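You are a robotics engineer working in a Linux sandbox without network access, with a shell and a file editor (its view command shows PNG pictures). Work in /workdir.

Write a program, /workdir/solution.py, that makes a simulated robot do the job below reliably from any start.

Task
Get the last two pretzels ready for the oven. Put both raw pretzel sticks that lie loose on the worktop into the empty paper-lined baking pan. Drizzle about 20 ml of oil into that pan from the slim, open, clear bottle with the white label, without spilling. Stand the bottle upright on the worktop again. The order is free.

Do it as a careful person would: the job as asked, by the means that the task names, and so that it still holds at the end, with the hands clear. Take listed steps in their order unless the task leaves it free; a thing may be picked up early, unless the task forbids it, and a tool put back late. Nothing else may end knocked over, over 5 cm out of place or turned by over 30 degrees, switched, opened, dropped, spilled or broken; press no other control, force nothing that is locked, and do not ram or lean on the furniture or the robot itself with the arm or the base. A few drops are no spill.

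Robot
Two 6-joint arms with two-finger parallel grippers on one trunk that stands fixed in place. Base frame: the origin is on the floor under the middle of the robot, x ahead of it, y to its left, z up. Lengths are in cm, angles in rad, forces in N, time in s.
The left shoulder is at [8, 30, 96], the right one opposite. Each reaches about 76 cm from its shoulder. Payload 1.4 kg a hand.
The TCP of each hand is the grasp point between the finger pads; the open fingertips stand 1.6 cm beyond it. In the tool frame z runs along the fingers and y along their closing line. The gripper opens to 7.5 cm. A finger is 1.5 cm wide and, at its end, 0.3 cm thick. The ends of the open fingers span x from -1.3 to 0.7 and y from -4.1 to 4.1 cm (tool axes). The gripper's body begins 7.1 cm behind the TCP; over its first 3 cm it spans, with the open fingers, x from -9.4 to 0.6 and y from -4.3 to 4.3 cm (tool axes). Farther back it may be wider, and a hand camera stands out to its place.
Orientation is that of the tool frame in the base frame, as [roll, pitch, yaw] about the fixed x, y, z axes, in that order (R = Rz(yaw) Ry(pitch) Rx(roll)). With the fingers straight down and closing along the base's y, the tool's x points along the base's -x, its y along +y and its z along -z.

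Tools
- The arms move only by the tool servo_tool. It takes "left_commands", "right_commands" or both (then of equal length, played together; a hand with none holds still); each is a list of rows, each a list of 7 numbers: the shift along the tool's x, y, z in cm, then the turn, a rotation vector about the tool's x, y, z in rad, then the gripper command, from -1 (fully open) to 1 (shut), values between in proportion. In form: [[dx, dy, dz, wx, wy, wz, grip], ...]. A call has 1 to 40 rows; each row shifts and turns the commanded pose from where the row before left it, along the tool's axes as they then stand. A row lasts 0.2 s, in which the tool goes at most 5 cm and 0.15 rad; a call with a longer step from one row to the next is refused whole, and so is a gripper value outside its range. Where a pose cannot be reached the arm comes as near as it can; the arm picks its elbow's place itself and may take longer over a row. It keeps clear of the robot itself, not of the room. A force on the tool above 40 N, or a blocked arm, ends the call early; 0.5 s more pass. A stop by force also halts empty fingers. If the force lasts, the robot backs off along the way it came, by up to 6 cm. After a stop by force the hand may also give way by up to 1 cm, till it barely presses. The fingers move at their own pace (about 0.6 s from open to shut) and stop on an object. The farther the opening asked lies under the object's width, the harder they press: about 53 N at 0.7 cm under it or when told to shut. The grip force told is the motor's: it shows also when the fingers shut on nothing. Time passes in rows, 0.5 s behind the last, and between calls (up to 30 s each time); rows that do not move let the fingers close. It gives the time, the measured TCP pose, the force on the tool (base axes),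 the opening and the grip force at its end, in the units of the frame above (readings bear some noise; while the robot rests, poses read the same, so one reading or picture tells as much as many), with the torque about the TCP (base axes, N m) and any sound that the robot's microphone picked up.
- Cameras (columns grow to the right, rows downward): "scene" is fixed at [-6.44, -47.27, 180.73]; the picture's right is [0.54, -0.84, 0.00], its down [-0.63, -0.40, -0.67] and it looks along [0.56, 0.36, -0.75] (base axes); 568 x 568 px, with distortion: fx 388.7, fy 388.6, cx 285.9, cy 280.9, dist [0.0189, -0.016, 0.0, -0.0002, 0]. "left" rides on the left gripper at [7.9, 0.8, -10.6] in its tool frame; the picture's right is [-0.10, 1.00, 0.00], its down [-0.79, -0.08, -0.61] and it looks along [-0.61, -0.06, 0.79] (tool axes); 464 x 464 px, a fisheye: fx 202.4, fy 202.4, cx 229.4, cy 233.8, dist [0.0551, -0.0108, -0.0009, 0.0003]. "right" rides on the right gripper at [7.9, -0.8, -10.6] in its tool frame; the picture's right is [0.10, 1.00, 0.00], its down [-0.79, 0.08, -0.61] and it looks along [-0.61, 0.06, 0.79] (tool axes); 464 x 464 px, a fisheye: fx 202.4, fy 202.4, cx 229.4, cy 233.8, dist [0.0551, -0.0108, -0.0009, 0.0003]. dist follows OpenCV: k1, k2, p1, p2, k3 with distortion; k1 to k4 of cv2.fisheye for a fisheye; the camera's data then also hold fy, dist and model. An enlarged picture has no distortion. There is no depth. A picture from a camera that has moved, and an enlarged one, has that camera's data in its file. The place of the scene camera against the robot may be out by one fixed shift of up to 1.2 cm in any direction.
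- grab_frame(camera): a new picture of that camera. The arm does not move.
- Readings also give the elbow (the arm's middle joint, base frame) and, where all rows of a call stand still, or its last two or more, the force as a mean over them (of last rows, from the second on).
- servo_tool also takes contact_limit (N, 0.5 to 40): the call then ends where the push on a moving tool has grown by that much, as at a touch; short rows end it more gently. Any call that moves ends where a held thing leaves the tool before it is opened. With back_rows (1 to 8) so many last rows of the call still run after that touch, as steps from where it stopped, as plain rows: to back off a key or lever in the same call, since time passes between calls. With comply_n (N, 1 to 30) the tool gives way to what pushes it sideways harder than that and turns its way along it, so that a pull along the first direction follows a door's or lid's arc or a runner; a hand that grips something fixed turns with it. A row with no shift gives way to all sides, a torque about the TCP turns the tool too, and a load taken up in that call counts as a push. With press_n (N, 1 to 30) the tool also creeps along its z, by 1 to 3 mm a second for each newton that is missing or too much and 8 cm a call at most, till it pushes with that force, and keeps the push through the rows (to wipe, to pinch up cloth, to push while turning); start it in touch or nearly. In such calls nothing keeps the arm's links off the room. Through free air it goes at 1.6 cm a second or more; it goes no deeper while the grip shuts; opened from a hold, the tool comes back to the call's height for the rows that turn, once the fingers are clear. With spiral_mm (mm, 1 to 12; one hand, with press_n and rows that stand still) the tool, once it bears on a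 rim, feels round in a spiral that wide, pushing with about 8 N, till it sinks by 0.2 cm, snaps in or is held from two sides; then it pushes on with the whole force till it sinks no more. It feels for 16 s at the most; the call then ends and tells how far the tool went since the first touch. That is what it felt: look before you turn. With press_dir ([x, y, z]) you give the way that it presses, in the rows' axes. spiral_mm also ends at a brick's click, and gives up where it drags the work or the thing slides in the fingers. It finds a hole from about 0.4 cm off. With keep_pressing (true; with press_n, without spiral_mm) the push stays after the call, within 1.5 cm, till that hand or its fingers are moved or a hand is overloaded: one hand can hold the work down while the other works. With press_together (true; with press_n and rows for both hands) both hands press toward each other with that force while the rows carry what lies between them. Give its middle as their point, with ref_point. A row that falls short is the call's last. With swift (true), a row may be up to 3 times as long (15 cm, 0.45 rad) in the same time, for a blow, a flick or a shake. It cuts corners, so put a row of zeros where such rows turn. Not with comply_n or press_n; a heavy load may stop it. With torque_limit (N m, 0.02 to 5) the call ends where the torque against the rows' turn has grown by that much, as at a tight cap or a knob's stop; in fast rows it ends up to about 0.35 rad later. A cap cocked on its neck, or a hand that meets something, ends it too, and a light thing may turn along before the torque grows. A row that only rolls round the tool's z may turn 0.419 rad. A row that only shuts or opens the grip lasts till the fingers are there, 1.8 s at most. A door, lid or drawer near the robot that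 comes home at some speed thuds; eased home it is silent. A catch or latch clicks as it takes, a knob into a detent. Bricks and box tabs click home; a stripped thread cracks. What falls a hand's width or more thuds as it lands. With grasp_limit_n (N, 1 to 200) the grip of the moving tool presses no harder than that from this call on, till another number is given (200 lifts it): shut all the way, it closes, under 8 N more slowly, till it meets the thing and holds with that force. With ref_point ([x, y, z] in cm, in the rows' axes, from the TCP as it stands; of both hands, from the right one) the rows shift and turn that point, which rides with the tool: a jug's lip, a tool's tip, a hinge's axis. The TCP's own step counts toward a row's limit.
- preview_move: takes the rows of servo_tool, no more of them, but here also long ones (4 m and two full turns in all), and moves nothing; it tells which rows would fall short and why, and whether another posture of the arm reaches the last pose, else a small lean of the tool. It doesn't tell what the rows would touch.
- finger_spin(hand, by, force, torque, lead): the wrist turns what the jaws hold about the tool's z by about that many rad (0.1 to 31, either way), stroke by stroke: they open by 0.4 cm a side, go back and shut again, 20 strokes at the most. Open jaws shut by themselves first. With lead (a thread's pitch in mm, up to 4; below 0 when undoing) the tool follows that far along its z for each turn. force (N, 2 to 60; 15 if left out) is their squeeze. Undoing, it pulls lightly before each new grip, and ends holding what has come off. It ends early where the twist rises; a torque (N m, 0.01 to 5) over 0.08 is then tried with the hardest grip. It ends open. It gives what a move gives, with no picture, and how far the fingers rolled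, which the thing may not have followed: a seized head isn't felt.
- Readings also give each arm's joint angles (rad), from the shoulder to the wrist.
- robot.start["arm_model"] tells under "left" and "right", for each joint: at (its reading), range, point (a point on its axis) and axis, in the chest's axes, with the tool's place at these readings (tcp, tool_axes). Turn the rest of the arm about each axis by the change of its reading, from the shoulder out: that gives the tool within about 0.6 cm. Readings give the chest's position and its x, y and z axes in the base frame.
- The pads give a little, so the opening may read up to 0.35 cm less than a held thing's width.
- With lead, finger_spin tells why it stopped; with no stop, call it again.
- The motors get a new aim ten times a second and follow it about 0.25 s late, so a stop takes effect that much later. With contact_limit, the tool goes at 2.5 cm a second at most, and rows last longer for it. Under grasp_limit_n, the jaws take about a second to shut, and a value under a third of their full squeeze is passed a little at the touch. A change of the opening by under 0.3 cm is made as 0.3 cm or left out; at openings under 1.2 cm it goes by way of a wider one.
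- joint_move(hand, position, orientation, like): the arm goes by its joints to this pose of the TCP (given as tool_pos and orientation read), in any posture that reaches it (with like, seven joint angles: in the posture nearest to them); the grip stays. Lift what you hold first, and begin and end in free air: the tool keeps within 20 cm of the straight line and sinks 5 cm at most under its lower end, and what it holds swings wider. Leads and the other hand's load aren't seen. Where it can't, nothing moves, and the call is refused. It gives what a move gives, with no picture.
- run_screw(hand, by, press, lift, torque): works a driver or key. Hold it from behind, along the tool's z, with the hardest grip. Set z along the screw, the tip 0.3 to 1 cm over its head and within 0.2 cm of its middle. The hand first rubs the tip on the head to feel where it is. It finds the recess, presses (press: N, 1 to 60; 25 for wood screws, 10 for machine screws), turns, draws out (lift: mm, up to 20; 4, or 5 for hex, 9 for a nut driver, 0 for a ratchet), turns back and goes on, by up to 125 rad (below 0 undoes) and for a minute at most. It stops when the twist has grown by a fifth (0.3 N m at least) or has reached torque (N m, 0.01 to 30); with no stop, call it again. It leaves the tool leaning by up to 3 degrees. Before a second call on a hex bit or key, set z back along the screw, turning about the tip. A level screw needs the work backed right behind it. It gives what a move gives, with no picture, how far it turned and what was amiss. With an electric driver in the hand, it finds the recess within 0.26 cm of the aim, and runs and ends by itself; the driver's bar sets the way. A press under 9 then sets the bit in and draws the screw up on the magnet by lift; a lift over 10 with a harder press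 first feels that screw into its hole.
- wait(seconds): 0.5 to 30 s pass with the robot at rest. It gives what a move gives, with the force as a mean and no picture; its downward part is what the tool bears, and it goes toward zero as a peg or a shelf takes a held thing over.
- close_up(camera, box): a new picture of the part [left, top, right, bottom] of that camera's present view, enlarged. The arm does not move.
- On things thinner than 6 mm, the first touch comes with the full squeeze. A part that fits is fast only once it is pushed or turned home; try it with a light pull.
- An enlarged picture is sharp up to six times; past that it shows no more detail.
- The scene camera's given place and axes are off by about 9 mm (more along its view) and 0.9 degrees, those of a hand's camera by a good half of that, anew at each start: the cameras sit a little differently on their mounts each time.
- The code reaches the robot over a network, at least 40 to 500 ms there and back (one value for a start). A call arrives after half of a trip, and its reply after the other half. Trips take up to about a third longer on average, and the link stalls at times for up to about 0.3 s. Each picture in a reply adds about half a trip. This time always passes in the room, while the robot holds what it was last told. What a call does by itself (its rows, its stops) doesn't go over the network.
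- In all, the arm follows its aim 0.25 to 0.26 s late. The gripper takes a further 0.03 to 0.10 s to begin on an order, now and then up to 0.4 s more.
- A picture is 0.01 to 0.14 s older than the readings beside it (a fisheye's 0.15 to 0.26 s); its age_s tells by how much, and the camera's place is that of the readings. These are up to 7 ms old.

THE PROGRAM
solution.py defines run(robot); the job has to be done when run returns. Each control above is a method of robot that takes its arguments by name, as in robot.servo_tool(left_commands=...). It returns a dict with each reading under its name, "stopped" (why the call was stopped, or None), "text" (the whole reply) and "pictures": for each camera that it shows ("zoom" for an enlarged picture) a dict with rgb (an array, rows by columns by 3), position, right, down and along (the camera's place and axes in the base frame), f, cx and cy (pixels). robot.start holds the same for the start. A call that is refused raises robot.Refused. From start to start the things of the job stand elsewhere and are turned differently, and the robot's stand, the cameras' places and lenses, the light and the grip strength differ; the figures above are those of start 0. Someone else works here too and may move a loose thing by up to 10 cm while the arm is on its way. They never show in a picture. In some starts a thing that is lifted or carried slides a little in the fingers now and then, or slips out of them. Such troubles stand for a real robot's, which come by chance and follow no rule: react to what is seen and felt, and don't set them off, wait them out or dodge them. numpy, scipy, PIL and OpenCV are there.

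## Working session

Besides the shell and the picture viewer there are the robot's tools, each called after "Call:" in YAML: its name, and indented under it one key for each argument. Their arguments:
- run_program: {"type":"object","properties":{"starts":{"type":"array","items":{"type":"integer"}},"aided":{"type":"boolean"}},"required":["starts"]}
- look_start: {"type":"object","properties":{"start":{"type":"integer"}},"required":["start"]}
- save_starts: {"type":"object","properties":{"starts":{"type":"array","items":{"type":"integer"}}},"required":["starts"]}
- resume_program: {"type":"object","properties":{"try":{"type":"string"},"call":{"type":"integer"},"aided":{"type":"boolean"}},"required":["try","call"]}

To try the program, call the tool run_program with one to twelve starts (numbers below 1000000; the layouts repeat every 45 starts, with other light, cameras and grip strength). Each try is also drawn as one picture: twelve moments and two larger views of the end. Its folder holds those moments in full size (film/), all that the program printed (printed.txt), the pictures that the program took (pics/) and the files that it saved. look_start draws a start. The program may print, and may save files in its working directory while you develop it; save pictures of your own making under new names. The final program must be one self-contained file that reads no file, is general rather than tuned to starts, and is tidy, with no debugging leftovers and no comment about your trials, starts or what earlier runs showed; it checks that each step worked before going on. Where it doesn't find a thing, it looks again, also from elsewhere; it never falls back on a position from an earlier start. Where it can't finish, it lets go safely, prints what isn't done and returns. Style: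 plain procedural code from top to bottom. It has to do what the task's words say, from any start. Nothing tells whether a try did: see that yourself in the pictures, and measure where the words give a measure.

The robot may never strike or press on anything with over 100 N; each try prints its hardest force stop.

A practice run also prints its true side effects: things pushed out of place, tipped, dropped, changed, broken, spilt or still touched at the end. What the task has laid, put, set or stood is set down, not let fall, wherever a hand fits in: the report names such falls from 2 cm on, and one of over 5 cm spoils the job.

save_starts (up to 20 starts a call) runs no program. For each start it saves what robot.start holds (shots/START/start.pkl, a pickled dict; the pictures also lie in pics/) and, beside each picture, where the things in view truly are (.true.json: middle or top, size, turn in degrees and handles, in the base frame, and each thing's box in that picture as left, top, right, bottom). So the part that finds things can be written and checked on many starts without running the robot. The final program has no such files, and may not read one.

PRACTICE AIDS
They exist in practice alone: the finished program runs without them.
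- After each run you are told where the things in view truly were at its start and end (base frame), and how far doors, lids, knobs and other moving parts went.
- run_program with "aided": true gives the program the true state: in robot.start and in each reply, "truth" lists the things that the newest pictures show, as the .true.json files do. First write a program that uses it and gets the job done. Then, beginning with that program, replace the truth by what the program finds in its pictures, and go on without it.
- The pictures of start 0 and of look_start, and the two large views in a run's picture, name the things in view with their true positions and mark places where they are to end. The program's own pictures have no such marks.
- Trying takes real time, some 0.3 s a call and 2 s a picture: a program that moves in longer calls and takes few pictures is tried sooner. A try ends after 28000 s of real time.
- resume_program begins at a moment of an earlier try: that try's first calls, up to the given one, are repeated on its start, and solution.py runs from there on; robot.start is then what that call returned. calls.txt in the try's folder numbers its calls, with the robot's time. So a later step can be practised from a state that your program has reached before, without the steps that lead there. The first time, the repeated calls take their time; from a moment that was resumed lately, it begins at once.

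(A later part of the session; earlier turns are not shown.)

Call:
run_program:
  starts: [532334,105666,647853,829882,682451,855139,519949,393075,769103,583512,592122,921168]

```text
start 532334: the program ran to its end; ended at 322 s after 196 calls; force stops 0; side effects: none; picture: runs/047_start532334/film.png
truly, at the start (base frame, cm): pretzel stick middle [49.2, 15.9, 92.8]; baking pan middle [61.0, -13.0, 92.7], turned -90.0 degrees; pretzel stick middle [58.7, 13.7, 92.9]; oil bottle middle [49.2, -35.0, 102.1], turned -23.0 degrees; worktop top [74.0, -64.0, 91.8], turned -90.0 degrees; gap cover strip middle [65.1, 30.2, 91.2], turned -90.0 degrees; cutlery drawer middle [62.5, -42.2, 77.0], slid to 0.0 (shut 0.0, open 40.0); parchment sheet middle [61.6, -12.4, 92.7], its own corners [[41.3, 0.9, 94.0], [41.5, -25.8, 93.9], [81.7, -25.9, 94.0], [81.7, 0.9, 94.6]], 99% lying open; oil bottle cap middle [57.0, -55.0, 92.5], turned -90.0 degrees; utensil drawer middle [62.4, 5.6, 77.0], slid to 0.0 (shut 0.0, open 40.0)
truly, at the end (base frame, cm): pretzel stick middle [60.4, -16.7, 93.6]; baking pan middle [61.0, -13.0, 92.7], turned -90.0 degrees; pretzel stick middle [56.9, -5.0, 93.4]; oil bottle middle [50.4, -35.2, 102.1], turned -24.0 degrees; worktop top [74.0, -64.0, 91.8], turned -90.0 degrees
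truly, parts that move: cutlery drawer slides from 0 (shut) to 400 (open) mm: 0 at the start, 0 to 0 on the way, 0 at the end; utensil drawer slides from 0 (shut) to 400 (open) mm: 0 at the start, 0 to 0 on the way, 0 at the end; right front burner knob turns from 0 (shut) to 290 (open) degrees: 0 at the start, 0 to 0 on the way, 0 at the end; corn starch box flap turns from 0 (shut) to 170 (open) degrees: 100 at the start, 100 to 100 on the way, 100 at the end; baking soda box flap turns from 0 (shut) to 170 (open) degrees: 84 at the start, 84 to 84 on the way, 84 at the end
Sticks laid in the pan: 2. Oil poured: 19.5 ml.

start 105666: the program ran to its end; ended at 314 s after 171 calls; force stops 0; side effects: none; picture: runs/047_start105666/film.png
truly, at the start (base frame, cm): pretzel stick middle [49.2, 15.9, 92.8]; baking pan middle [61.0, -13.0, 92.7], turned -90.0 degrees; pretzel stick middle [58.7, 13.7, 92.9]; oil bottle middle [44.9, -33.0, 102.1], turned -19.0 degrees; worktop top [74.0, -64.0, 91.8], turned -90.0 degrees; parchment sheet middle [61.6, -12.4, 92.7], its own corners [[41.3, 0.9, 94.0], [41.5, -25.8, 93.9], [81.7, -25.9, 94.0], [81.7, 0.9, 94.6]], 99% lying open; gap cover strip middle [65.1, 30.2, 91.2], turned -90.0 degrees; cutlery drawer middle [62.5, -42.2, 77.0], slid to 0.0 (shut 0.0, open 40.0); utensil drawer middle [62.4, 5.6, 77.0], slid to 0.0 (shut 0.0, open 40.0); oil bottle cap middle [57.0, -55.0, 92.5], turned -90.0 degrees
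truly, at the end (base frame, cm): pretzel stick middle [69.9, -10.6, 93.3]; baking pan middle [61.0, -13.0, 92.7], turned -90.0 degrees; pretzel stick middle [54.8, -11.8, 93.4]; oil bottle middle [46.3, -33.1, 102.1], turned -11.0 degrees; worktop top [74.0, -64.0, 91.8], turned -90.0 degrees
truly, parts that move: cutlery drawer slides from 0 (shut) to 400 (open) mm: 0 at the start, 0 to 0 on the way, 0 at the end; utensil drawer slides from 0 (shut) to 400 (open) mm: 0 at the start, 0 to 0 on the way, 0 at the end; right front burner knob turns from 0 (shut) to 290 (open) degrees: 0 at the start, 0 to 0 on the way, 0 at the end; baking soda box flap turns from 0 (shut) to 170 (open) degrees: 84 at the start, 84 to 84 on the way, 84 at the end; corn starch box flap turns from 0 (shut) to 170 (open) degrees: 100 at the start, 100 to 100 on the way, 100 at the end
Sticks laid in the pan: 2. Oil poured: 19.4 ml.

start 647853: the program ran to its end; ended at 261 s after 158 calls; force stops 0; side effects: none; picture: runs/047_start647853/film.png
truly, at the start (base frame, cm): pretzel stick middle [44.2, 20.9, 92.8]; baking pan middle [50.9, -10.3, 92.7], turned -98.0 degrees; pretzel stick middle [53.7, 18.7, 92.9]; oil bottle middle [47.2, -40.9, 102.1], turned 110.0 degrees; worktop top [69.0, -59.0, 91.8], turned -90.0 degrees; oil bottle cap middle [52.0, -50.0, 92.5], turned -90.0 degrees; cutlery drawer middle [57.5, -37.2, 77.0], slid to 0.0 (shut 0.0, open 40.0); gap cover strip middle [60.1, 35.2, 91.2], turned -90.0 degrees; utensil drawer middle [57.4, 10.6, 77.0], slid to 0.0 (shut 0.0, open 40.0); parchment sheet middle [51.6, -9.8, 92.7], its own corners [[33.2, 6.2, 93.9], [29.9, -20.3, 94.0], [69.6, -25.9, 94.0], [73.4, 0.6, 94.6]],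 100% lying open; pastry brush middle [65.0, -52.0, 92.4], turned -86.0 degrees; ramekin middle [71.0, -35.0, 94.1], turned -90.0 degrees
truly, at the end (base frame, cm): pretzel stick middle [45.5, -13.3, 93.3]; baking pan middle [50.9, -10.3, 92.7], turned -98.0 degrees; pretzel stick middle [53.3, -6.8, 93.4]; oil bottle middle [48.7, -41.4, 102.1], turned 110.0 degrees; worktop top [69.0, -59.0, 91.8], turned -90.0 degrees; parchment sheet middle [51.4, -18.3, 93.7], its own corners [[39.8, 3.0, 92.7], [27.5, -20.6, 94.3], [62.6, -39.6, 96.2], [75.7, -16.3, 94.1]], 97% lying open; oil bottle cap middle [52.0, -50.0, 92.5], turned -90.0 degrees; gap cover strip middle [60.1, 35.2, 91.2], turned -90.0 degrees
truly, parts that move: cutlery drawer slides from 0 (shut) to 400 (open) mm: 0 at the start, 0 to 0 on the way, 0 at the end; utensil drawer slides from 0 (shut) to 400 (open) mm: 0 at the start, 0 to 0 on the way, 0 at the end; corn starch box flap turns from 0 (shut) to 170 (open) degrees: 100 at the start, 100 to 100 on the way, 100 at the end; right front burner knob turns from 0 (shut) to 290 (open) degrees: 0 at the start, 0 to 0 on the way, 0 at the end; baking soda box flap turns from 0 (shut) to 170 (open) degrees: 84 at the start, 84 to 84 on the way, 84 at the end
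Sticks laid in the pan: 2. Oil poured: 19.3 ml.

start 829882: the program ran to its end; ended at 290 s after 186 calls; force stops 0; side effects: none; picture: runs/047_start829882/film.png
truly, at the start (base frame, cm): pretzel stick middle [44.2, 10.9, 92.8]; baking pan middle [53.8, -16.1, 92.7], turned -84.0 degrees; pretzel stick middle [53.7, 8.7, 92.9]; oil bottle middle [56.5, -41.9, 102.1], turned -149.0 degrees; gap cover strip middle [60.1, 25.2, 91.2], turned -90.0 degrees; oil bottle cap middle [52.0, -60.0, 92.5], turned -90.0 degrees; cutlery drawer middle [57.5, -47.2, 77.0], slid to 0.0 (shut 0.0, open 40.0); parchment sheet middle [54.3, -15.5, 92.7], its own corners [[32.7, -4.4, 94.0], [35.8, -30.9, 93.9], [75.7, -26.6, 94.0], [72.9, 0.0, 94.6]], 100% lying open
truly, at the end (base frame, cm): pretzel stick middle [65.0, -22.9, 93.4]; baking pan middle [53.8, -16.1, 92.7], turned -84.0 degrees; pretzel stick middle [54.8, -18.9, 93.4]; oil bottle middle [57.8, -42.1, 102.1], turned -146.0 degrees; worktop top [69.0, -69.0, 91.8], turned -90.0 degrees; parchment sheet middle [53.1, -15.2, 92.9], its own corners [[31.8, -3.3, 94.4], [34.6, -29.9, 95.0], [74.3, -27.0, 93.8], [72.5, -0.7, 95.1]], 99% lying open; gap cover strip middle [60.1, 25.2, 91.2], turned -90.0 degrees; hood light switch middle [53.6, 44.1, 151.4], turned to 10.0 degrees (shut -10.0, open 10.0)
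truly, parts that move: cutlery drawer slides from 0 (shut) to 400 (open) mm: 0 at the start, 0 to 0 on the way, 0 at the end; hood light switch turns from -10 (shut) to 10 (open) degrees: 10 at the start, 10 to 10 on the way, 10 at the end; utensil drawer slides from 0 (shut) to 400 (open) mm: 0 at the start, 0 to 0 on the way, 0 at the end; baking soda box flap turns from 0 (shut) to 170 (open) degrees: 84 at the start, 84 to 84 on the way, 84 at the end; corn starch box flap turns from 0 (shut) to 170 (open) degrees: 100 at the start, 100 to 100 on the way, 100 at the end; right front burner knob turns from 0 (shut) to 290 (open) degrees: 0 at the start, 0 to 0 on the way, 0 at the end
Sticks laid in the pan: 2. Oil poured: 19.5 ml.

start 682451: the program ran to its end; ended at 290 s after 175 calls; force stops 0; side effects: none; picture: runs/047_start682451/film.png
truly, at the start (base frame, cm): pretzel stick middle [44.2, 10.9, 92.8]; baking pan middle [56.0, -18.0, 92.7], turned -90.0 degrees; pretzel stick middle [53.7, 8.7, 92.9]; oil bottle middle [51.5, -37.6, 102.1], turned -9.0 degrees; gap cover strip middle [60.1, 25.2, 91.2], turned -90.0 degrees; oil bottle cap middle [52.0, -60.0, 92.5], turned -90.0 degrees; cutlery drawer middle [57.5, -47.2, 77.0], slid to 0.0 (shut 0.0, open 40.0)
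truly, at the end (base frame, cm): pretzel stick middle [50.3, -16.0, 93.4]; baking pan middle [56.0, -18.0, 92.7], turned -90.0 degrees; pretzel stick middle [61.4, -20.6, 93.4]; oil bottle middle [52.5, -37.9, 102.1], turned -13.0 degrees; worktop top [69.0, -69.0, 91.8], turned -90.0 degrees; parchment sheet middle [55.7, -17.6, 92.7], its own corners [[35.5, -4.2, 94.5], [35.8, -30.9, 94.3], [75.7, -31.1, 93.8], [75.9, -4.3, 94.2]], 100% lying open; gap cover strip middle [60.1, 25.2, 91.2], turned -90.0 degrees; hood light switch middle [53.6, 44.1, 151.4], turned to 10.0 degrees (shut -10.0, open 10.0)
truly, parts that move: cutlery drawer slides from 0 (shut) to 400 (open) mm: 0 at the start, 0 to 0 on the way, 0 at the end; hood light switch turns from -10 (shut) to 10 (open) degrees: 10 at the start, 10 to 10 on the way, 10 at the end; utensil drawer slides from 0 (shut) to 400 (open) mm: 0 at the start, 0 to 0 on the way, 0 at the end; baking soda box flap turns from 0 (shut) to 170 (open) degrees: 84 at the start, 84 to 84 on the way, 84 at the end; right front burner knob turns from 0 (shut) to 290 (open) degrees: 0 at the start, 0 to 0 on the way, 0 at the end; corn starch box flap turns from 0 (shut) to 170 (open) degrees: 100 at the start, 100 to 100 on the way, 100 at the end
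Sticks laid in the pan: 2. Oil poured: 19.0 ml.

start 855139: the program ran to its end; ended at 331 s after 178 calls; force stops 0; side effects: none; picture: runs/047_start855139/film.png
truly, at the start (base frame, cm): pretzel stick middle [39.2, 25.9, 92.8]; baking pan middle [47.9, -0.1, 92.7], turned 87.0 degrees; pretzel stick middle [48.7, 23.7, 92.9]; oil bottle middle [36.1, -25.7, 102.1], turned -151.0 degrees; worktop top [64.0, -54.0, 91.8], turned -90.0 degrees; oil bottle cap middle [47.0, -45.0, 92.5], turned -90.0 degrees; gap cover strip middle [55.1, 40.2, 91.2], turned -90.0 degrees; parchment sheet middle [47.3, -0.6, 92.7], its own corners [[66.9, -14.9, 94.1], [68.0, 11.7, 93.9], [27.9, 13.8, 94.0], [26.5, -12.9, 94.6]], 100% lying open; utensil drawer middle [52.4, 15.6, 77.0], slid to 0.0 (shut 0.0, open 40.0); pastry brush middle [60.0, -47.0, 92.4], turned -86.0 degrees; cutlery drawer middle [52.5, -32.2, 77.0], slid to 0.0 (shut 0.0, open 40.0)
truly, at the end (base frame, cm): pretzel stick middle [39.3, 0.6, 93.3]; baking pan middle [47.9, -0.1, 92.7], turned 87.0 degrees; pretzel stick middle [44.7, 0.3, 93.6]; oil bottle middle [37.2, -25.8, 102.1], turned -151.0 degrees; worktop top [64.0, -54.0, 91.8], turned -90.0 degrees; oil bottle cap middle [47.0, -45.0, 92.5], turned -90.0 degrees; gap cover strip middle [55.1, 40.2, 91.2], turned -90.0 degrees; parchment sheet middle [47.6, -0.1, 92.7], its own corners [[66.9, -13.8, 94.6], [68.1, 13.0, 93.6], [27.8, 13.6, 94.1], [27.3, -13.2, 94.3]], 99% lying open
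truly, parts that move: utensil drawer slides from 0 (shut) to 400 (open) mm: 0 at the start, 0 to 0 on the way, 0 at the end; cutlery drawer slides from 0 (shut) to 400 (open) mm: 0 at the start, 0 to 0 on the way, 0 at the end; baking soda box flap turns from 0 (shut) to 170 (open) degrees: 84 at the start, 84 to 84 on the way, 84 at the end; corn starch box flap turns from 0 (shut) to 170 (open) degrees: 100 at the start, 100 to 100 on the way, 100 at the end
Sticks laid in the pan: 2. Oil poured: 19.5 ml.

start 519949: the program ran to its end; ended at 272 s after 166 calls; force stops 0; side effects: none; picture: runs/047_start519949/film.png
truly, at the start (base frame, cm): pretzel stick middle [30.6, 46.0, 92.8]; baking pan middle [58.8, 29.7, 92.7], turned -56.0 degrees; pretzel stick middle [38.9, 51.2, 92.9]; oil bottle middle [72.1, 0.4, 102.1], turned -33.0 degrees; worktop top [104.7, 7.1, 91.8], turned -45.0 degrees; gap cover strip middle [31.7, 67.4, 91.2], turned -45.0 degrees; utensil drawer middle [47.2, 48.1, 77.0], slid to 0.0 (shut 0.0, open 40.0); parchment sheet middle [59.0, 30.5, 92.7], its own corners [[34.7, 30.2, 93.9], [49.9, 8.2, 94.0], [83.1, 30.5, 94.0], [68.4, 52.8, 94.5]], 100% lying open
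truly, at the end (base frame, cm): pretzel stick middle [53.9, 24.6, 93.3]; baking pan middle [58.8, 29.7, 92.7], turned -56.0 degrees; pretzel stick middle [62.1, 35.7, 93.5]; oil bottle middle [72.4, 0.4, 102.1], turned -41.0 degrees; worktop top [104.7, 7.1, 91.8], turned -45.0 degrees; parchment sheet middle [59.0, 30.7, 92.7], its own corners [[34.7, 30.4, 94.0], [49.9, 8.5, 93.9], [83.1, 30.7, 94.1], [68.3, 53.0, 94.6]], 99% lying open
truly, parts that move: utensil drawer slides from 0 (shut) to 400 (open) mm: 0 at the start, 0 to 0 on the way, 0 at the end; right front burner knob turns from 0 (shut) to 290 (open) degrees: 0 at the start, 0 to 0 on the way, 0 at the end; corn starch box flap turns from 0 (shut) to 170 (open) degrees: 100 at the start, 100 to 100 on the way, 100 at the end; baking soda box flap turns from 0 (shut) to 170 (open) degrees: 84 at the start, 84 to 84 on the way, 84 at the end; cutlery drawer slides from 0 (shut) to 400 (open) mm: 0 at the start, 0 to 0 on the way, 0 at the end
Sticks laid in the pan: 2. Oil poured: 19.0 ml.

start 393075: the program ran to its end; ended at 346 s after 219 calls; force stops 0; side effects: pan near was pushed out of place; picture: runs/047_start393075/film.png
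truly, at the start (base frame, cm): pretzel stick middle [49.2, 5.9, 92.8]; baking pan middle [58.0, -24.7, 92.7], turned 0.0 degrees; pretzel stick middle [58.7, 3.7, 92.9]; oil bottle middle [56.6, -57.0, 102.1], turned 109.0 degrees; worktop top [74.0, -74.0, 91.8], turned -90.0 degrees; parchment sheet middle [57.4, -24.1, 92.7], its own corners [[44.1, -44.4, 94.0], [70.9, -44.1, 93.9], [70.8, -4.0, 94.0], [44.0, -4.0, 94.6]], 99% lying open; gap cover strip middle [65.1, 20.2, 91.2], turned -90.0 degrees; cutlery drawer middle [62.5, -52.2, 77.0], slid to 0.0 (shut 0.0, open 40.0); utensil drawer middle [62.4, -4.4, 77.0], slid to 0.0 (shut 0.0, open 40.0); oven door middle [39.9, 59.6, 57.2], turned to -0.0 degrees (shut 0.0, open 88.0); oil bottle cap middle [57.0, -65.0, 92.5], turned -90.0 degrees
truly, at the end (base frame, cm): pretzel stick middle [59.8, -11.3, 93.5]; baking pan middle [58.9, -10.6, 92.7], turned -4.0 degrees; pretzel stick middle [59.9, -19.5, 93.4]; oil bottle middle [58.6, -58.4, 102.1], turned 109.0 degrees; worktop top [74.0, -74.0, 91.8], turned -90.0 degrees; parchment sheet middle [56.7, -9.5, 93.0], its own corners [[43.4, -29.6, 94.5], [70.1, -29.8, 92.3], [70.1, 10.4, 94.5], [43.3, 10.8, 95.0]], 99% lying open
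truly, parts that move: cutlery drawer slides from 0 (shut) to 400 (open) mm: 0 at the start, 0 to 0 on the way, 0 at the end; utensil drawer slides from 0 (shut) to 400 (open) mm: 0 at the start, 0 to 0 on the way, 0 at the end; oven door turns from 0 (shut) to 88 (open) degrees: -0 at the start, -0 to -0 on the way, -0 at the end; corn starch box flap turns from 0 (shut) to 170 (open) degrees: 100 at the start, 100 to 100 on the way, 100 at the end; baking soda box flap turns from 0 (shut) to 170 (open) degrees: 84 at the start, 84 to 84 on the way, 84 at the end; right front burner knob turns from 0 (shut) to 290 (open) degrees: 0 at the start, 0 to 0 on the way, 0 at the end; linen drawer slides from 0 (shut) to 400 (open) mm: 0 at the start, 0 to 0 on the way, 0 at the end
Sticks laid in the pan: 2. Oil poured: 19.1 ml.

start 769103: the program ran to its end; ended at 278 s after 176 calls; force stops 0; side effects: none; picture: runs/047_start769103/film.png
truly, at the start (base frame, cm): pretzel stick middle [44.2, -9.1, 92.8]; baking pan middle [52.2, -39.2, 92.7], turned 82.0 degrees; pretzel stick middle [53.7, -11.3, 92.9]; oil bottle middle [41.2, -63.3, 102.1], turned -39.0 degrees; worktop top [69.0, -89.0, 91.8], turned -90.0 degrees; parchment sheet middle [51.5, -39.7, 92.7], its own corners [[69.8, -55.7, 93.9], [73.2, -29.2, 94.0], [33.6, -23.5, 94.0], [29.7, -50.0, 94.6]], 100% lying open; gap cover strip middle [60.1, 5.2, 91.2], turned -90.0 degrees
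truly, at the end (base frame, cm): pretzel stick middle [52.8, -38.8, 93.3]; baking pan middle [52.2, -39.2, 92.7], turned 82.0 degrees; pretzel stick middle [44.7, -38.3, 93.4]; oil bottle middle [42.0, -64.0, 102.1], turned -38.0 degrees; worktop top [69.0, -89.0, 91.8], turned -90.0 degrees; parchment sheet middle [50.8, -40.0, 92.8], its own corners [[68.9, -56.2, 94.3], [72.7, -29.8, 93.7], [33.2, -23.7, 94.3], [29.1, -50.2, 95.0]], 99% lying open; hood fan switch middle [53.6, 30.6, 151.4], turned to -10.0 degrees (shut -10.0, open 10.0); hood light switch middle [53.6, 24.1, 151.4], turned to 10.0 degrees (shut -10.0, open 10.0)
truly, parts that move: hood light switch turns from -10 (shut) to 10 (open) degrees: 10 at the start, 10 to 10 on the way, 10 at the end; hood fan switch turns from -10 (shut) to 10 (open) degrees: -10 at the start, -10 to -10 on the way, -10 at the end; utensil drawer slides from 0 (shut) to 400 (open) mm: 0 at the start, 0 to 0 on the way, 0 at the end; corn starch box flap turns from 0 (shut) to 170 (open) degrees: 100 at the start, 100 to 100 on the way, 100 at the end; baking soda box flap turns from 0 (shut) to 170 (open) degrees: 84 at the start, 84 to 84 on the way, 84 at the end; cutlery drawer slides from 0 (shut) to 400 (open) mm: 0 at the start, 0 to 0 on the way, 0 at the end
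Sticks laid in the pan: 2. Oil poured: 19.1 ml.

start 583512: the program ran to its end; ended at 366 s after 206 calls; force stops 0; side effects: none; picture: runs/047_start583512/film.png
truly, at the start (base frame, cm): pretzel stick middle [49.2, -4.1, 92.8]; baking pan middle [58.0, -33.6, 92.7], turned 96.0 degrees; pretzel stick middle [58.7, -6.3, 92.9]; oil bottle middle [46.8, -64.4, 102.1], turned -178.0 degrees; worktop top [74.0, -84.0, 91.8], turned -90.0 degrees; parchment sheet middle [57.5, -34.2, 92.7], its own corners [[79.2, -45.1, 93.9], [75.9, -18.6, 93.9], [36.0, -23.1, 94.0], [39.0, -49.7, 94.6]], 100% lying open; gap cover strip middle [65.1, 10.2, 91.2], turned -90.0 degrees
truly, at the end (base frame, cm): pretzel stick middle [54.2, -37.7, 93.3]; baking pan middle [58.0, -33.6, 92.7], turned 96.0 degrees; pretzel stick middle [62.9, -30.8, 93.4]; oil bottle middle [47.8, -65.2, 102.1], turned -175.0 degrees; worktop top [74.0, -84.0, 91.8], turned -90.0 degrees; parchment sheet middle [55.7, -31.7, 93.0], its own corners [[77.8, -41.7, 93.2], [73.8, -15.5, 94.1], [33.5, -21.8, 93.8], [38.8, -48.0, 95.2]], 98% lying open; hood light switch middle [58.6, 29.1, 151.4], turned to 10.0 degrees (shut -10.0, open 10.0); hood fan switch middle [58.6, 35.6, 151.4], turned to -10.0 degrees (shut -10.0, open 10.0)
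truly, parts that move: hood light switch turns from -10 (shut) to 10 (open) degrees: 10 at the start, 10 to 10 on the way, 10 at the end; hood fan switch turns from -10 (shut) to 10 (open) degrees: -10 at the start, -10 to -10 on the way, -10 at the end; utensil drawer slides from 0 (shut) to 400 (open) mm: 0 at the start, 0 to 0 on the way, 0 at the end; corn starch box flap turns from 0 (shut) to 170 (open) degrees: 100 at the start, 100 to 100 on the way, 100 at the end; cutlery drawer slides from 0 (shut) to 400 (open) mm: 0 at the start, 0 to 0 on the way, 0 at the end; baking soda box flap turns from 0 (shut) to 170 (open) degrees: 84 at the start, 84 to 84 on the way, 84 at the end; right front burner knob turns from 0 (shut) to 290 (open) degrees: 0 at the start, 0 to 0 on the way, 0 at the end
Sticks laid in the pan: 2. Oil poured: 19.6 ml.

start 592122: the program ran to its end; ended at 234 s after 156 calls; force stops 0; side effects: none; picture: runs/047_start592122/film.png
truly, at the start (base frame, cm): pretzel stick middle [44.2, 20.9, 92.8]; baking pan middle [56.0, -8.0, 92.7], turned -90.0 degrees; pretzel stick middle [53.7, 18.7, 92.9]; oil bottle middle [56.5, -37.5, 102.1], turned -86.0 degrees; worktop top [69.0, -59.0, 91.8], turned -90.0 degrees; oil bottle cap middle [52.0, -50.0, 92.5], turned -90.0 degrees; cutlery drawer middle [57.5, -37.2, 77.0], slid to 0.0 (shut 0.0, open 40.0); gap cover strip middle [60.1, 35.2, 91.2], turned -90.0 degrees; utensil drawer middle [57.4, 10.6, 77.0], slid to 0.0 (shut 0.0, open 40.0); pastry brush middle [65.0, -52.0, 92.4], turned -86.0 degrees; parchment sheet middle [56.6, -7.4, 92.7], its own corners [[36.3, 5.9, 94.0], [36.5, -20.8, 93.9], [76.7, -20.9, 94.0], [76.7, 5.9, 94.6]], 99%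 lying open; ramekin middle [71.0, -35.0, 94.1], turned -90.0 degrees
truly, at the end (base frame, cm): pretzel stick middle [56.3, -8.7, 93.3]; baking pan middle [56.0, -8.0, 92.7], turned -90.0 degrees; pretzel stick middle [45.7, -9.1, 93.5]; oil bottle middle [58.0, -37.7, 102.1], turned -80.0 degrees; worktop top [69.0, -59.0, 91.8], turned -90.0 degrees; oil bottle cap middle [52.0, -50.0, 92.5], turned -90.0 degrees; gap cover strip middle [60.1, 35.2, 91.2], turned -90.0 degrees; parchment sheet middle [55.2, -5.9, 93.0], its own corners [[36.5, 9.6, 95.2], [34.1, -17.0, 95.1], [74.0, -21.2, 93.0], [76.5, 5.1, 94.6]], 98% lying open
truly, parts that move: cutlery drawer slides from 0 (shut) to 400 (open) mm: 0 at the start, 0 to 0 on the way, 0 at the end; utensil drawer slides from 0 (shut) to 400 (open) mm: 0 at the start, 0 to 0 on the way, 0 at the end; corn starch box flap turns from 0 (shut) to 170 (open) degrees: 100 at the start, 100 to 100 on the way, 100 at the end; baking soda box flap turns from 0 (shut) to 170 (open) degrees: 84 at the start, 84 to 84 on the way, 84 at the end
Sticks laid in the pan: 2. Oil poured: 23.6 ml.

start 921168: the program ran to its end; ended at 284 s after 175 calls; force stops 0; side effects: none; picture: runs/047_start921168/film.png
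truly, at the start (base frame, cm): pretzel stick middle [49.2, 5.9, 92.8]; baking pan middle [61.0, -23.0, 92.7], turned -90.0 degrees; pretzel stick middle [58.7, 3.7, 92.9]; oil bottle middle [45.9, -48.6, 102.1], turned 176.0 degrees; parchment sheet middle [61.6, -22.4, 92.7], its own corners [[41.3, -9.1, 94.0], [41.5, -35.8, 93.9], [81.7, -35.9, 94.0], [81.7, -9.1, 94.6]], 99% lying open; gap cover strip middle [65.1, 20.2, 91.2], turned -90.0 degrees; cutlery drawer middle [62.5, -52.2, 77.0], slid to 0.0 (shut 0.0, open 40.0); utensil drawer middle [62.4, -4.4, 77.0], slid to 0.0 (shut 0.0, open 40.0); oil bottle cap middle [57.0, -65.0, 92.5], turned -90.0 degrees; oven door middle [39.9, 59.6, 57.2], turned to -0.0 degrees (shut 0.0, open 88.0)
truly, at the end (base frame, cm): pretzel stick middle [56.7, -19.0, 93.5]; baking pan middle [61.0, -23.0, 92.7], turned -90.0 degrees; pretzel stick middle [64.9, -26.5, 93.5]; oil bottle middle [47.0, -49.2, 102.1], turned 176.0 degrees; worktop top [74.0, -74.0, 91.8], turned -90.0 degrees; parchment sheet middle [62.2, -23.7, 92.8], its own corners [[42.4, -9.6, 93.4], [41.4, -36.1, 93.9], [81.9, -37.9, 94.3], [81.8, -11.2, 95.5]], 98% lying open
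truly, parts that move: cutlery drawer slides from 0 (shut) to 400 (open) mm: 0 at the start, 0 to 0 on the way, 0 at the end; utensil drawer slides from 0 (shut) to 400 (open) mm: 0 at the start, 0 to 0 on the way, 0 at the end; oven door turns from 0 (shut) to 88 (open) degrees: -0 at the start, -0 to -0 on the way, -0 at the end; baking soda box flap turns from 0 (shut) to 170 (open) degrees: 84 at the start, 84 to 84 on the way, 84 at the end; right front burner knob turns from 0 (shut) to 290 (open) degrees: 0 at the start, 0 to 0 on the way, 0 at the end; corn starch box flap turns from 0 (shut) to 170 (open) degrees: 100 at the start, 100 to 100 on the way, 100 at the end
Sticks laid in the pan: 2. Oil poured: 19.3 ml.
```

```bash
cd /workdir; ls; ls runs | grep 047; cat runs/047_start393075/printed.txt | head -50
```

```text
__pycache__
dev
mk.sh
pics
runs
shots
show.py
solution.py
src
start0
047_start105666
047_start393075
047_start519949
047_start532334
047_start583512
047_start592122
047_start647853
047_start682451
047_start769103
047_start829882
047_start855139
047_start921168
Sticks laid in the pan: 2. Oil poured: 19.1 ml.
```

View /workdir/runs/047_start393075/film.png

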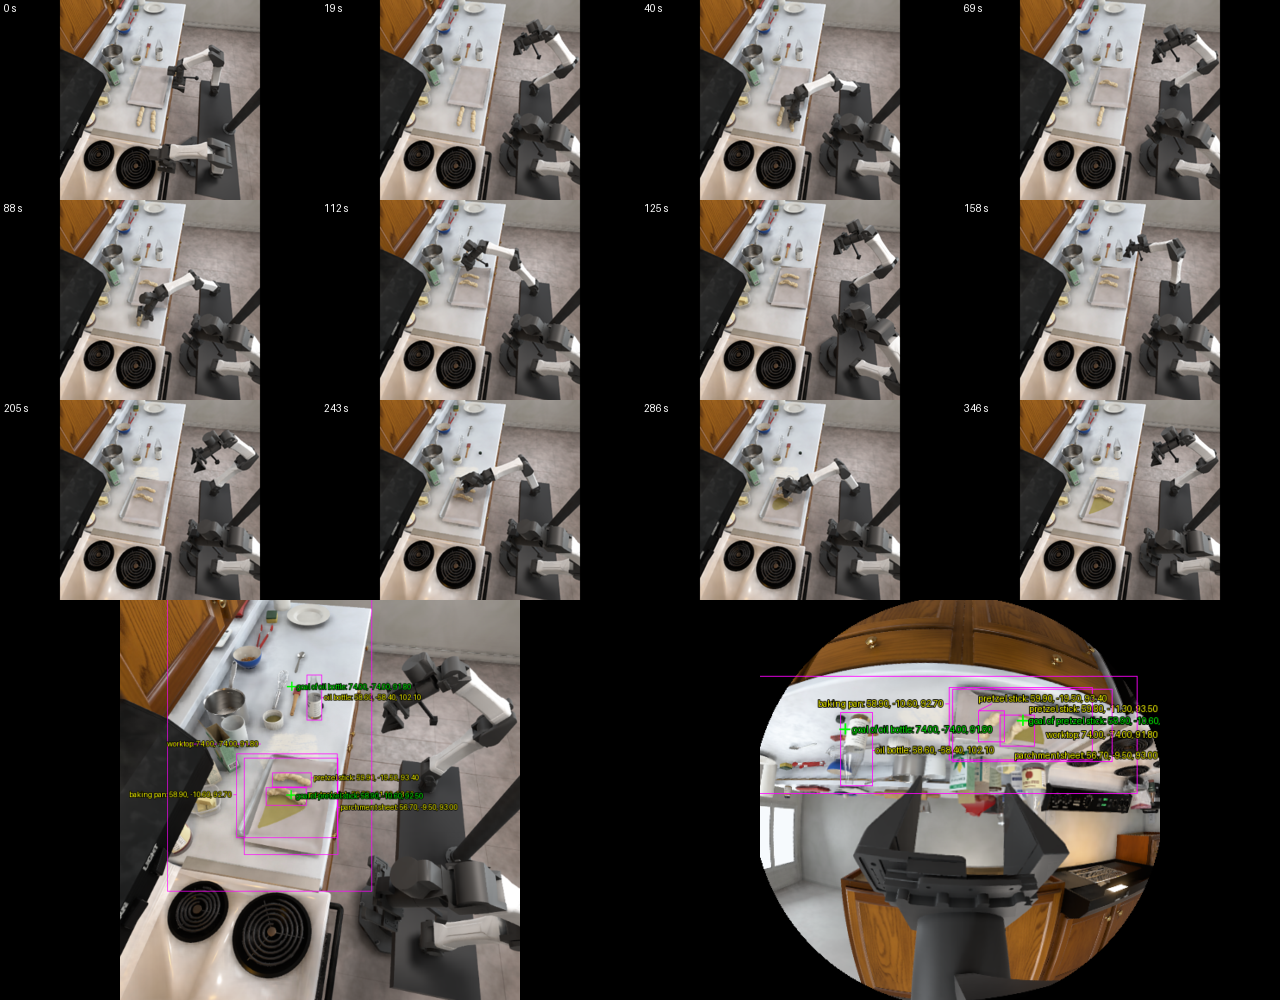

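```bash
cd /workdir; ls runs/047_start393075 runs/047_start393075/film; ls runs/047_start393075/pics | grep -v json | tr '\n' ' '; cut -c1-200 runs/047_start393075/calls.txt | awk '{print}' | sed -n 60,150p
```

```text
runs/047_start393075:
calls.txt
film
film.png
pics
printed.txt
solution.py

runs/047_start393075/film:
00_0s.png
01_19s.png
02_40s.png
03_69s.png
04_88s.png
05_112s.png
06_125s.png
07_158s.png
08_205s.png
09_243s.png
10_286s.png
11_346s.png
000_left.png 000_right.png 000_scene.png 004_right.png 005_left.png 006_scene.png 009_right.png 010_zoom.png 015_right.png 017_right.png 029_left.png 041_right.png 043_right.png 046_right.png 047_left.png 048_scene.png 050_right.png 051_zoom.png 056_right.png 058_right.png 060_right.png 073_left.png 081_right.png 083_right.png 086_right.png 087_left.png 088_scene.png 090_right.png 091_left.png 092_scene.png 094_right.png 095_zoom.png 099_right.png 100_zoom.png 103_right.png 104_zoom.png 108_right.png 109_zoom.png 110_zoom.png 111_zoom.png 118_right.png 119_zoom.png 122_right.png 123_zoom.png 127_right.png 128_zoom.png 129_zoom.png 134_right.png 135_zoom.png 137_zoom.png 139_zoom.png 142_zoom.png 144_zoom.png 146_zoom.png 153_right.png 154_zoom.png 157_right.png 158_left.png 159_scene.png 161_right.png 162_zoom.png 165_right.png 166_zoom.png 170_right.png 171_zoom.png 174_right.png 175_zoom.png 180_right.png 181_zoom.png 183_zoom.png 185_zoom.png 186_left.png 189_right.png 191_right.png 194_zoom.png 197_zoom.png 201_zoom.png 204_zoom.png 205_left.png 209_zoom.png 210_left.png 215_zoom.png 216_left.png 221_zoom.png 222_left.png 226_zoom.png 227_left.png 232_zoom.png 233_left.png 237_zoom.png 241_zoom.png 243_zoom.png 245_zoom.png 251_right.png 252_zoom.png 60 110.7 s servo_tool
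61 112.2 s servo_tool
62 115.0 s servo_tool
63 116.2 s servo_tool
64 116.3 s grab_frame
65 117.2 s servo_tool
66 117.3 s grab_frame
67 121.4 s servo_tool
68 121.5 s grab_frame
69 121.6 s grab_frame
70 121.8 s grab_frame
71 124.2 s servo_tool
72 124.3 s grab_frame
73 124.4 s grab_frame
74 124.6 s grab_frame
75 125.9 s servo_tool
76 126.0 s grab_frame
77 127.2 s close_up
78 129.5 s servo_tool
79 133.3 s servo_tool
80 133.4 s grab_frame
81 135.0 s close_up
82 137.2 s servo_tool
83 138.0 s servo_tool
84 138.1 s grab_frame
85 139.8 s close_up
86 141.1 s servo_tool
87 141.9 s servo_tool
88 142.0 s grab_frame
89 143.6 s close_up
90 144.1 s close_up
91 144.6 s close_up
92 145.9 s servo_tool
93 147.3 s servo_tool
94 149.1 s servo_tool
95 150.2 s servo_tool
96 151.6 s servo_tool
97 151.7 s grab_frame
98 153.2 s close_up
99 155.3 s servo_tool
100 156.1 s servo_tool
101 156.2 s grab_frame
102 157.8 s close_up
103 159.4 s servo_tool
104 160.3 s servo_tool
105 160.4 s grab_frame
106 162.1 s close_up
107 162.5 s close_up
108 164.0 s servo_tool
109 164.8 s servo_tool
110 167.2 s servo_tool
111 167.4 s grab_frame
112 167.5 s close_up
113 169.4 s servo_tool
114 169.5 s close_up
115 173.1 s servo_tool
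116 173.2 s close_up
117 179.1 s servo_tool
118 179.2 s close_up
119 182.3 s servo_tool
120 182.4 s close_up
121 185.3 s servo_tool
122 185.4 s close_up
123 193.1 s servo_tool
124 194.2 s servo_tool
125 195.4 s servo_tool
126 196.9 s servo_tool
127 198.9 s servo_tool
128 199.0 s grab_frame
129 200.3 s close_up
130 205.2 s servo_tool
131 205.3 s grab_frame
132 205.5 s grab_frame
133 205.7 s grab_frame
134 209.0 s servo_tool
135 209.1 s grab_frame
136 210.2 s close_up
137 211.5 s servo_tool
138 215.3 s servo_tool
139 215.5 s grab_frame
140 217.2 s close_up
141 219.1 s servo_tool
142 219.9 s servo_tool
143 220.0 s grab_frame
144 221.7 s close_up
145 223.0 s servo_tool
146 223.8 s servo_tool
147 223.9 s grab_frame
148 225.5 s close_up
149 227.1 s servo_tool
150 227.9 s servo_tool
```

```bash
cd /workdir; wc -l src/*; cat src/e_*.py
```

```text
  231 src/a_geo.py
  232 src/b_vis.py
  275 src/c_bot.py
  217 src/d_plan.py
  127 src/e_move.py
  557 src/f_job.py
 1639 total
# ---------------------------------------------------------------- moving and looking

def order(job, control, **arguments):
    reply = getattr(job.robot, control)(**arguments)
    if "left_tool_pos" in reply:
        job.reading = reply
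    return reply


def tool(job, hand):
    axes = Rotation.from_euler("xyz", job.reading[hand + "_orientation"]).as_matrix()
    return pose(np.array(job.reading[hand + "_tool_pos"], float), axes)


def is_at(job, hand, goal):
    now = tool(job, hand)
    return length(now[:3, 3] - goal[:3, 3]) < 3 and length(turn_between(now, goal)) < 0.2


def follow(job, paths, **options):
    """Lead the hands through their poses, one a row, and say whether they got to the end."""
    paths = {hand: kept_bent(hand, np.array(path)) for hand, path in paths.items()}
    paths = {hand: [tool(job, hand), *straight(tool(job, hand), path[0]), *path[1:]] for hand, path in paths.items()}
    count = max(len(path) for path in paths.values()) - 1
    paths = {hand: path + path[-1:] * (count + 1 - len(path)) for hand, path in paths.items()}
    for first in range(0, count, 40):
        rows = {}
        for hand, path in paths.items():
            grip = 1 - 2 * job.opening[hand] / FULL_OPENING
            rows[hand + "_commands"] = [np.hstack([(b - a)[:3, 3] @ a[:3, :3], turn_between(a, b), grip]).tolist()
                                        for a, b in zip(path[first:first + 40], path[first + 1:])]
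        try:
            stopped = order(job, "servo_tool", **rows, **options)["stopped"]
        except job.robot.Refused:
            return False
        if stopped or not all(is_at(job, hand, path[min(first + 40, count)]) for hand, path in paths.items()):
            return False
    return True


def lost_bottle(job):
    """Whether a hand that is to hold the bottle has shut on something else, or on nothing."""
    shut = [hand for hand in SIDE if job.opening[hand] == 0]
    return any(abs(job.reading[hand + "_opening"] - 2 * BOTTLE_RADIUS) > 0.7 for hand in shut)


def persist(job, paths):
    """Follow paths(), taking them up anew where an arm only fell short or the held thing shifted."""
    for _ in range(3):
        if follow(job, paths()):
            return True
        if lost_bottle(job) or job.reading["stopped"] and "left the tool" not in job.reading["stopped"]:
            break
    return False


def glide(job, hand, goal, step=3.0):
    return persist(job, lambda: {hand: straight(tool(job, hand), goal, step)})


def travel(job, goals):
    """Bring the hands to their goals by clear routes."""
    return persist(job, lambda: {hand: plan_route(hand, tool(job, hand), goal, job.pan, job.bottle)
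                                 for hand, goal in goals.items()})


def set_opening(job, hand, opening, rows=1, **options):
    job.opening[hand] = opening
    return follow(job, {hand: [tool(job, hand)] * rows}, **options)


def touch_down(job, hand, force, rows, direction):
    """Sink until the hand, or what it holds, bears lightly on what is under it."""
    now = tool(job, hand)
    follow(job, {hand: [now] * rows}, press_n=force, press_dir=(unit(direction) @ now[:3, :3]).tolist())


def rise(job):
    """Both hands go straight up, clear of the worktop's edge, and on to a lookout."""
    paths = {}
    for hand in SIDE:
        now = tool(job, hand)
        azimuth = bearing(now[:3, 3] - arm_base(hand))
        up = pose(np.append(now[:2, 3], max(now[2, 3], WORKTOP + 13)), pointing(azimuth, 70 * DEG))
        paths[hand] = np.concatenate([straight(now, up), swung(hand, up, lookout(hand, azimuth))])
    follow(job, paths)


def facing(hand, place, offset=0.0, inward=45 * DEG):
    """The lookout toward the place, turned by the offset, and not too far toward the other arm."""
    toward = SIDE[hand] * (bearing(place - arm_base(hand)) + offset)
    return lookout(hand, SIDE[hand] * np.clip(toward, -inward, 55 * DEG))


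def facing_pan(job, hand, offset, inward=45 * DEG):
    place = np.array([60, 15 * SIDE[hand], WORKTOP]) if job.pan is None else job.pan[:3, 3]
    return facing(hand, place, offset, inward)


def other(hand):
    return "left" if hand == "right" else "right"


def make_room(job, hand):
    """The other arm keeps out of the way, and watches the pan."""
    travel(job, {other(hand): facing_pan(job, other(hand), -SIDE[hand] * 25 * DEG, 20 * DEG)})


def look(job, camera, box=None):
    """A new picture, or an enlarged part of the view, with the camera's place corrected for its mount."""
    if box is None:
        picture = order(job, "grab_frame", camera=camera)["pictures"][camera]
    else:
        picture = order(job, "close_up", camera=camera, box=box)["pictures"]["zoom"]
    shift = job.mount.get(camera, np.zeros(3))
    if camera in SIDE:
        shift = tool(job, camera)[:3, :3] @ shift
    return dict(picture, camera=camera, position=picture["position"] - shift)


def box_around(picture, point, radius):
    size = len(picture["rgb"])
    half = np.clip(radius * picture["f"] / length(point - picture["position"]), size / 12, size / 3)
    middle = np.clip(project(picture, point)[0], [half, half + size / 15], size - half)
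    return np.concatenate([middle - half, middle + half]).astype(int).tolist()
```

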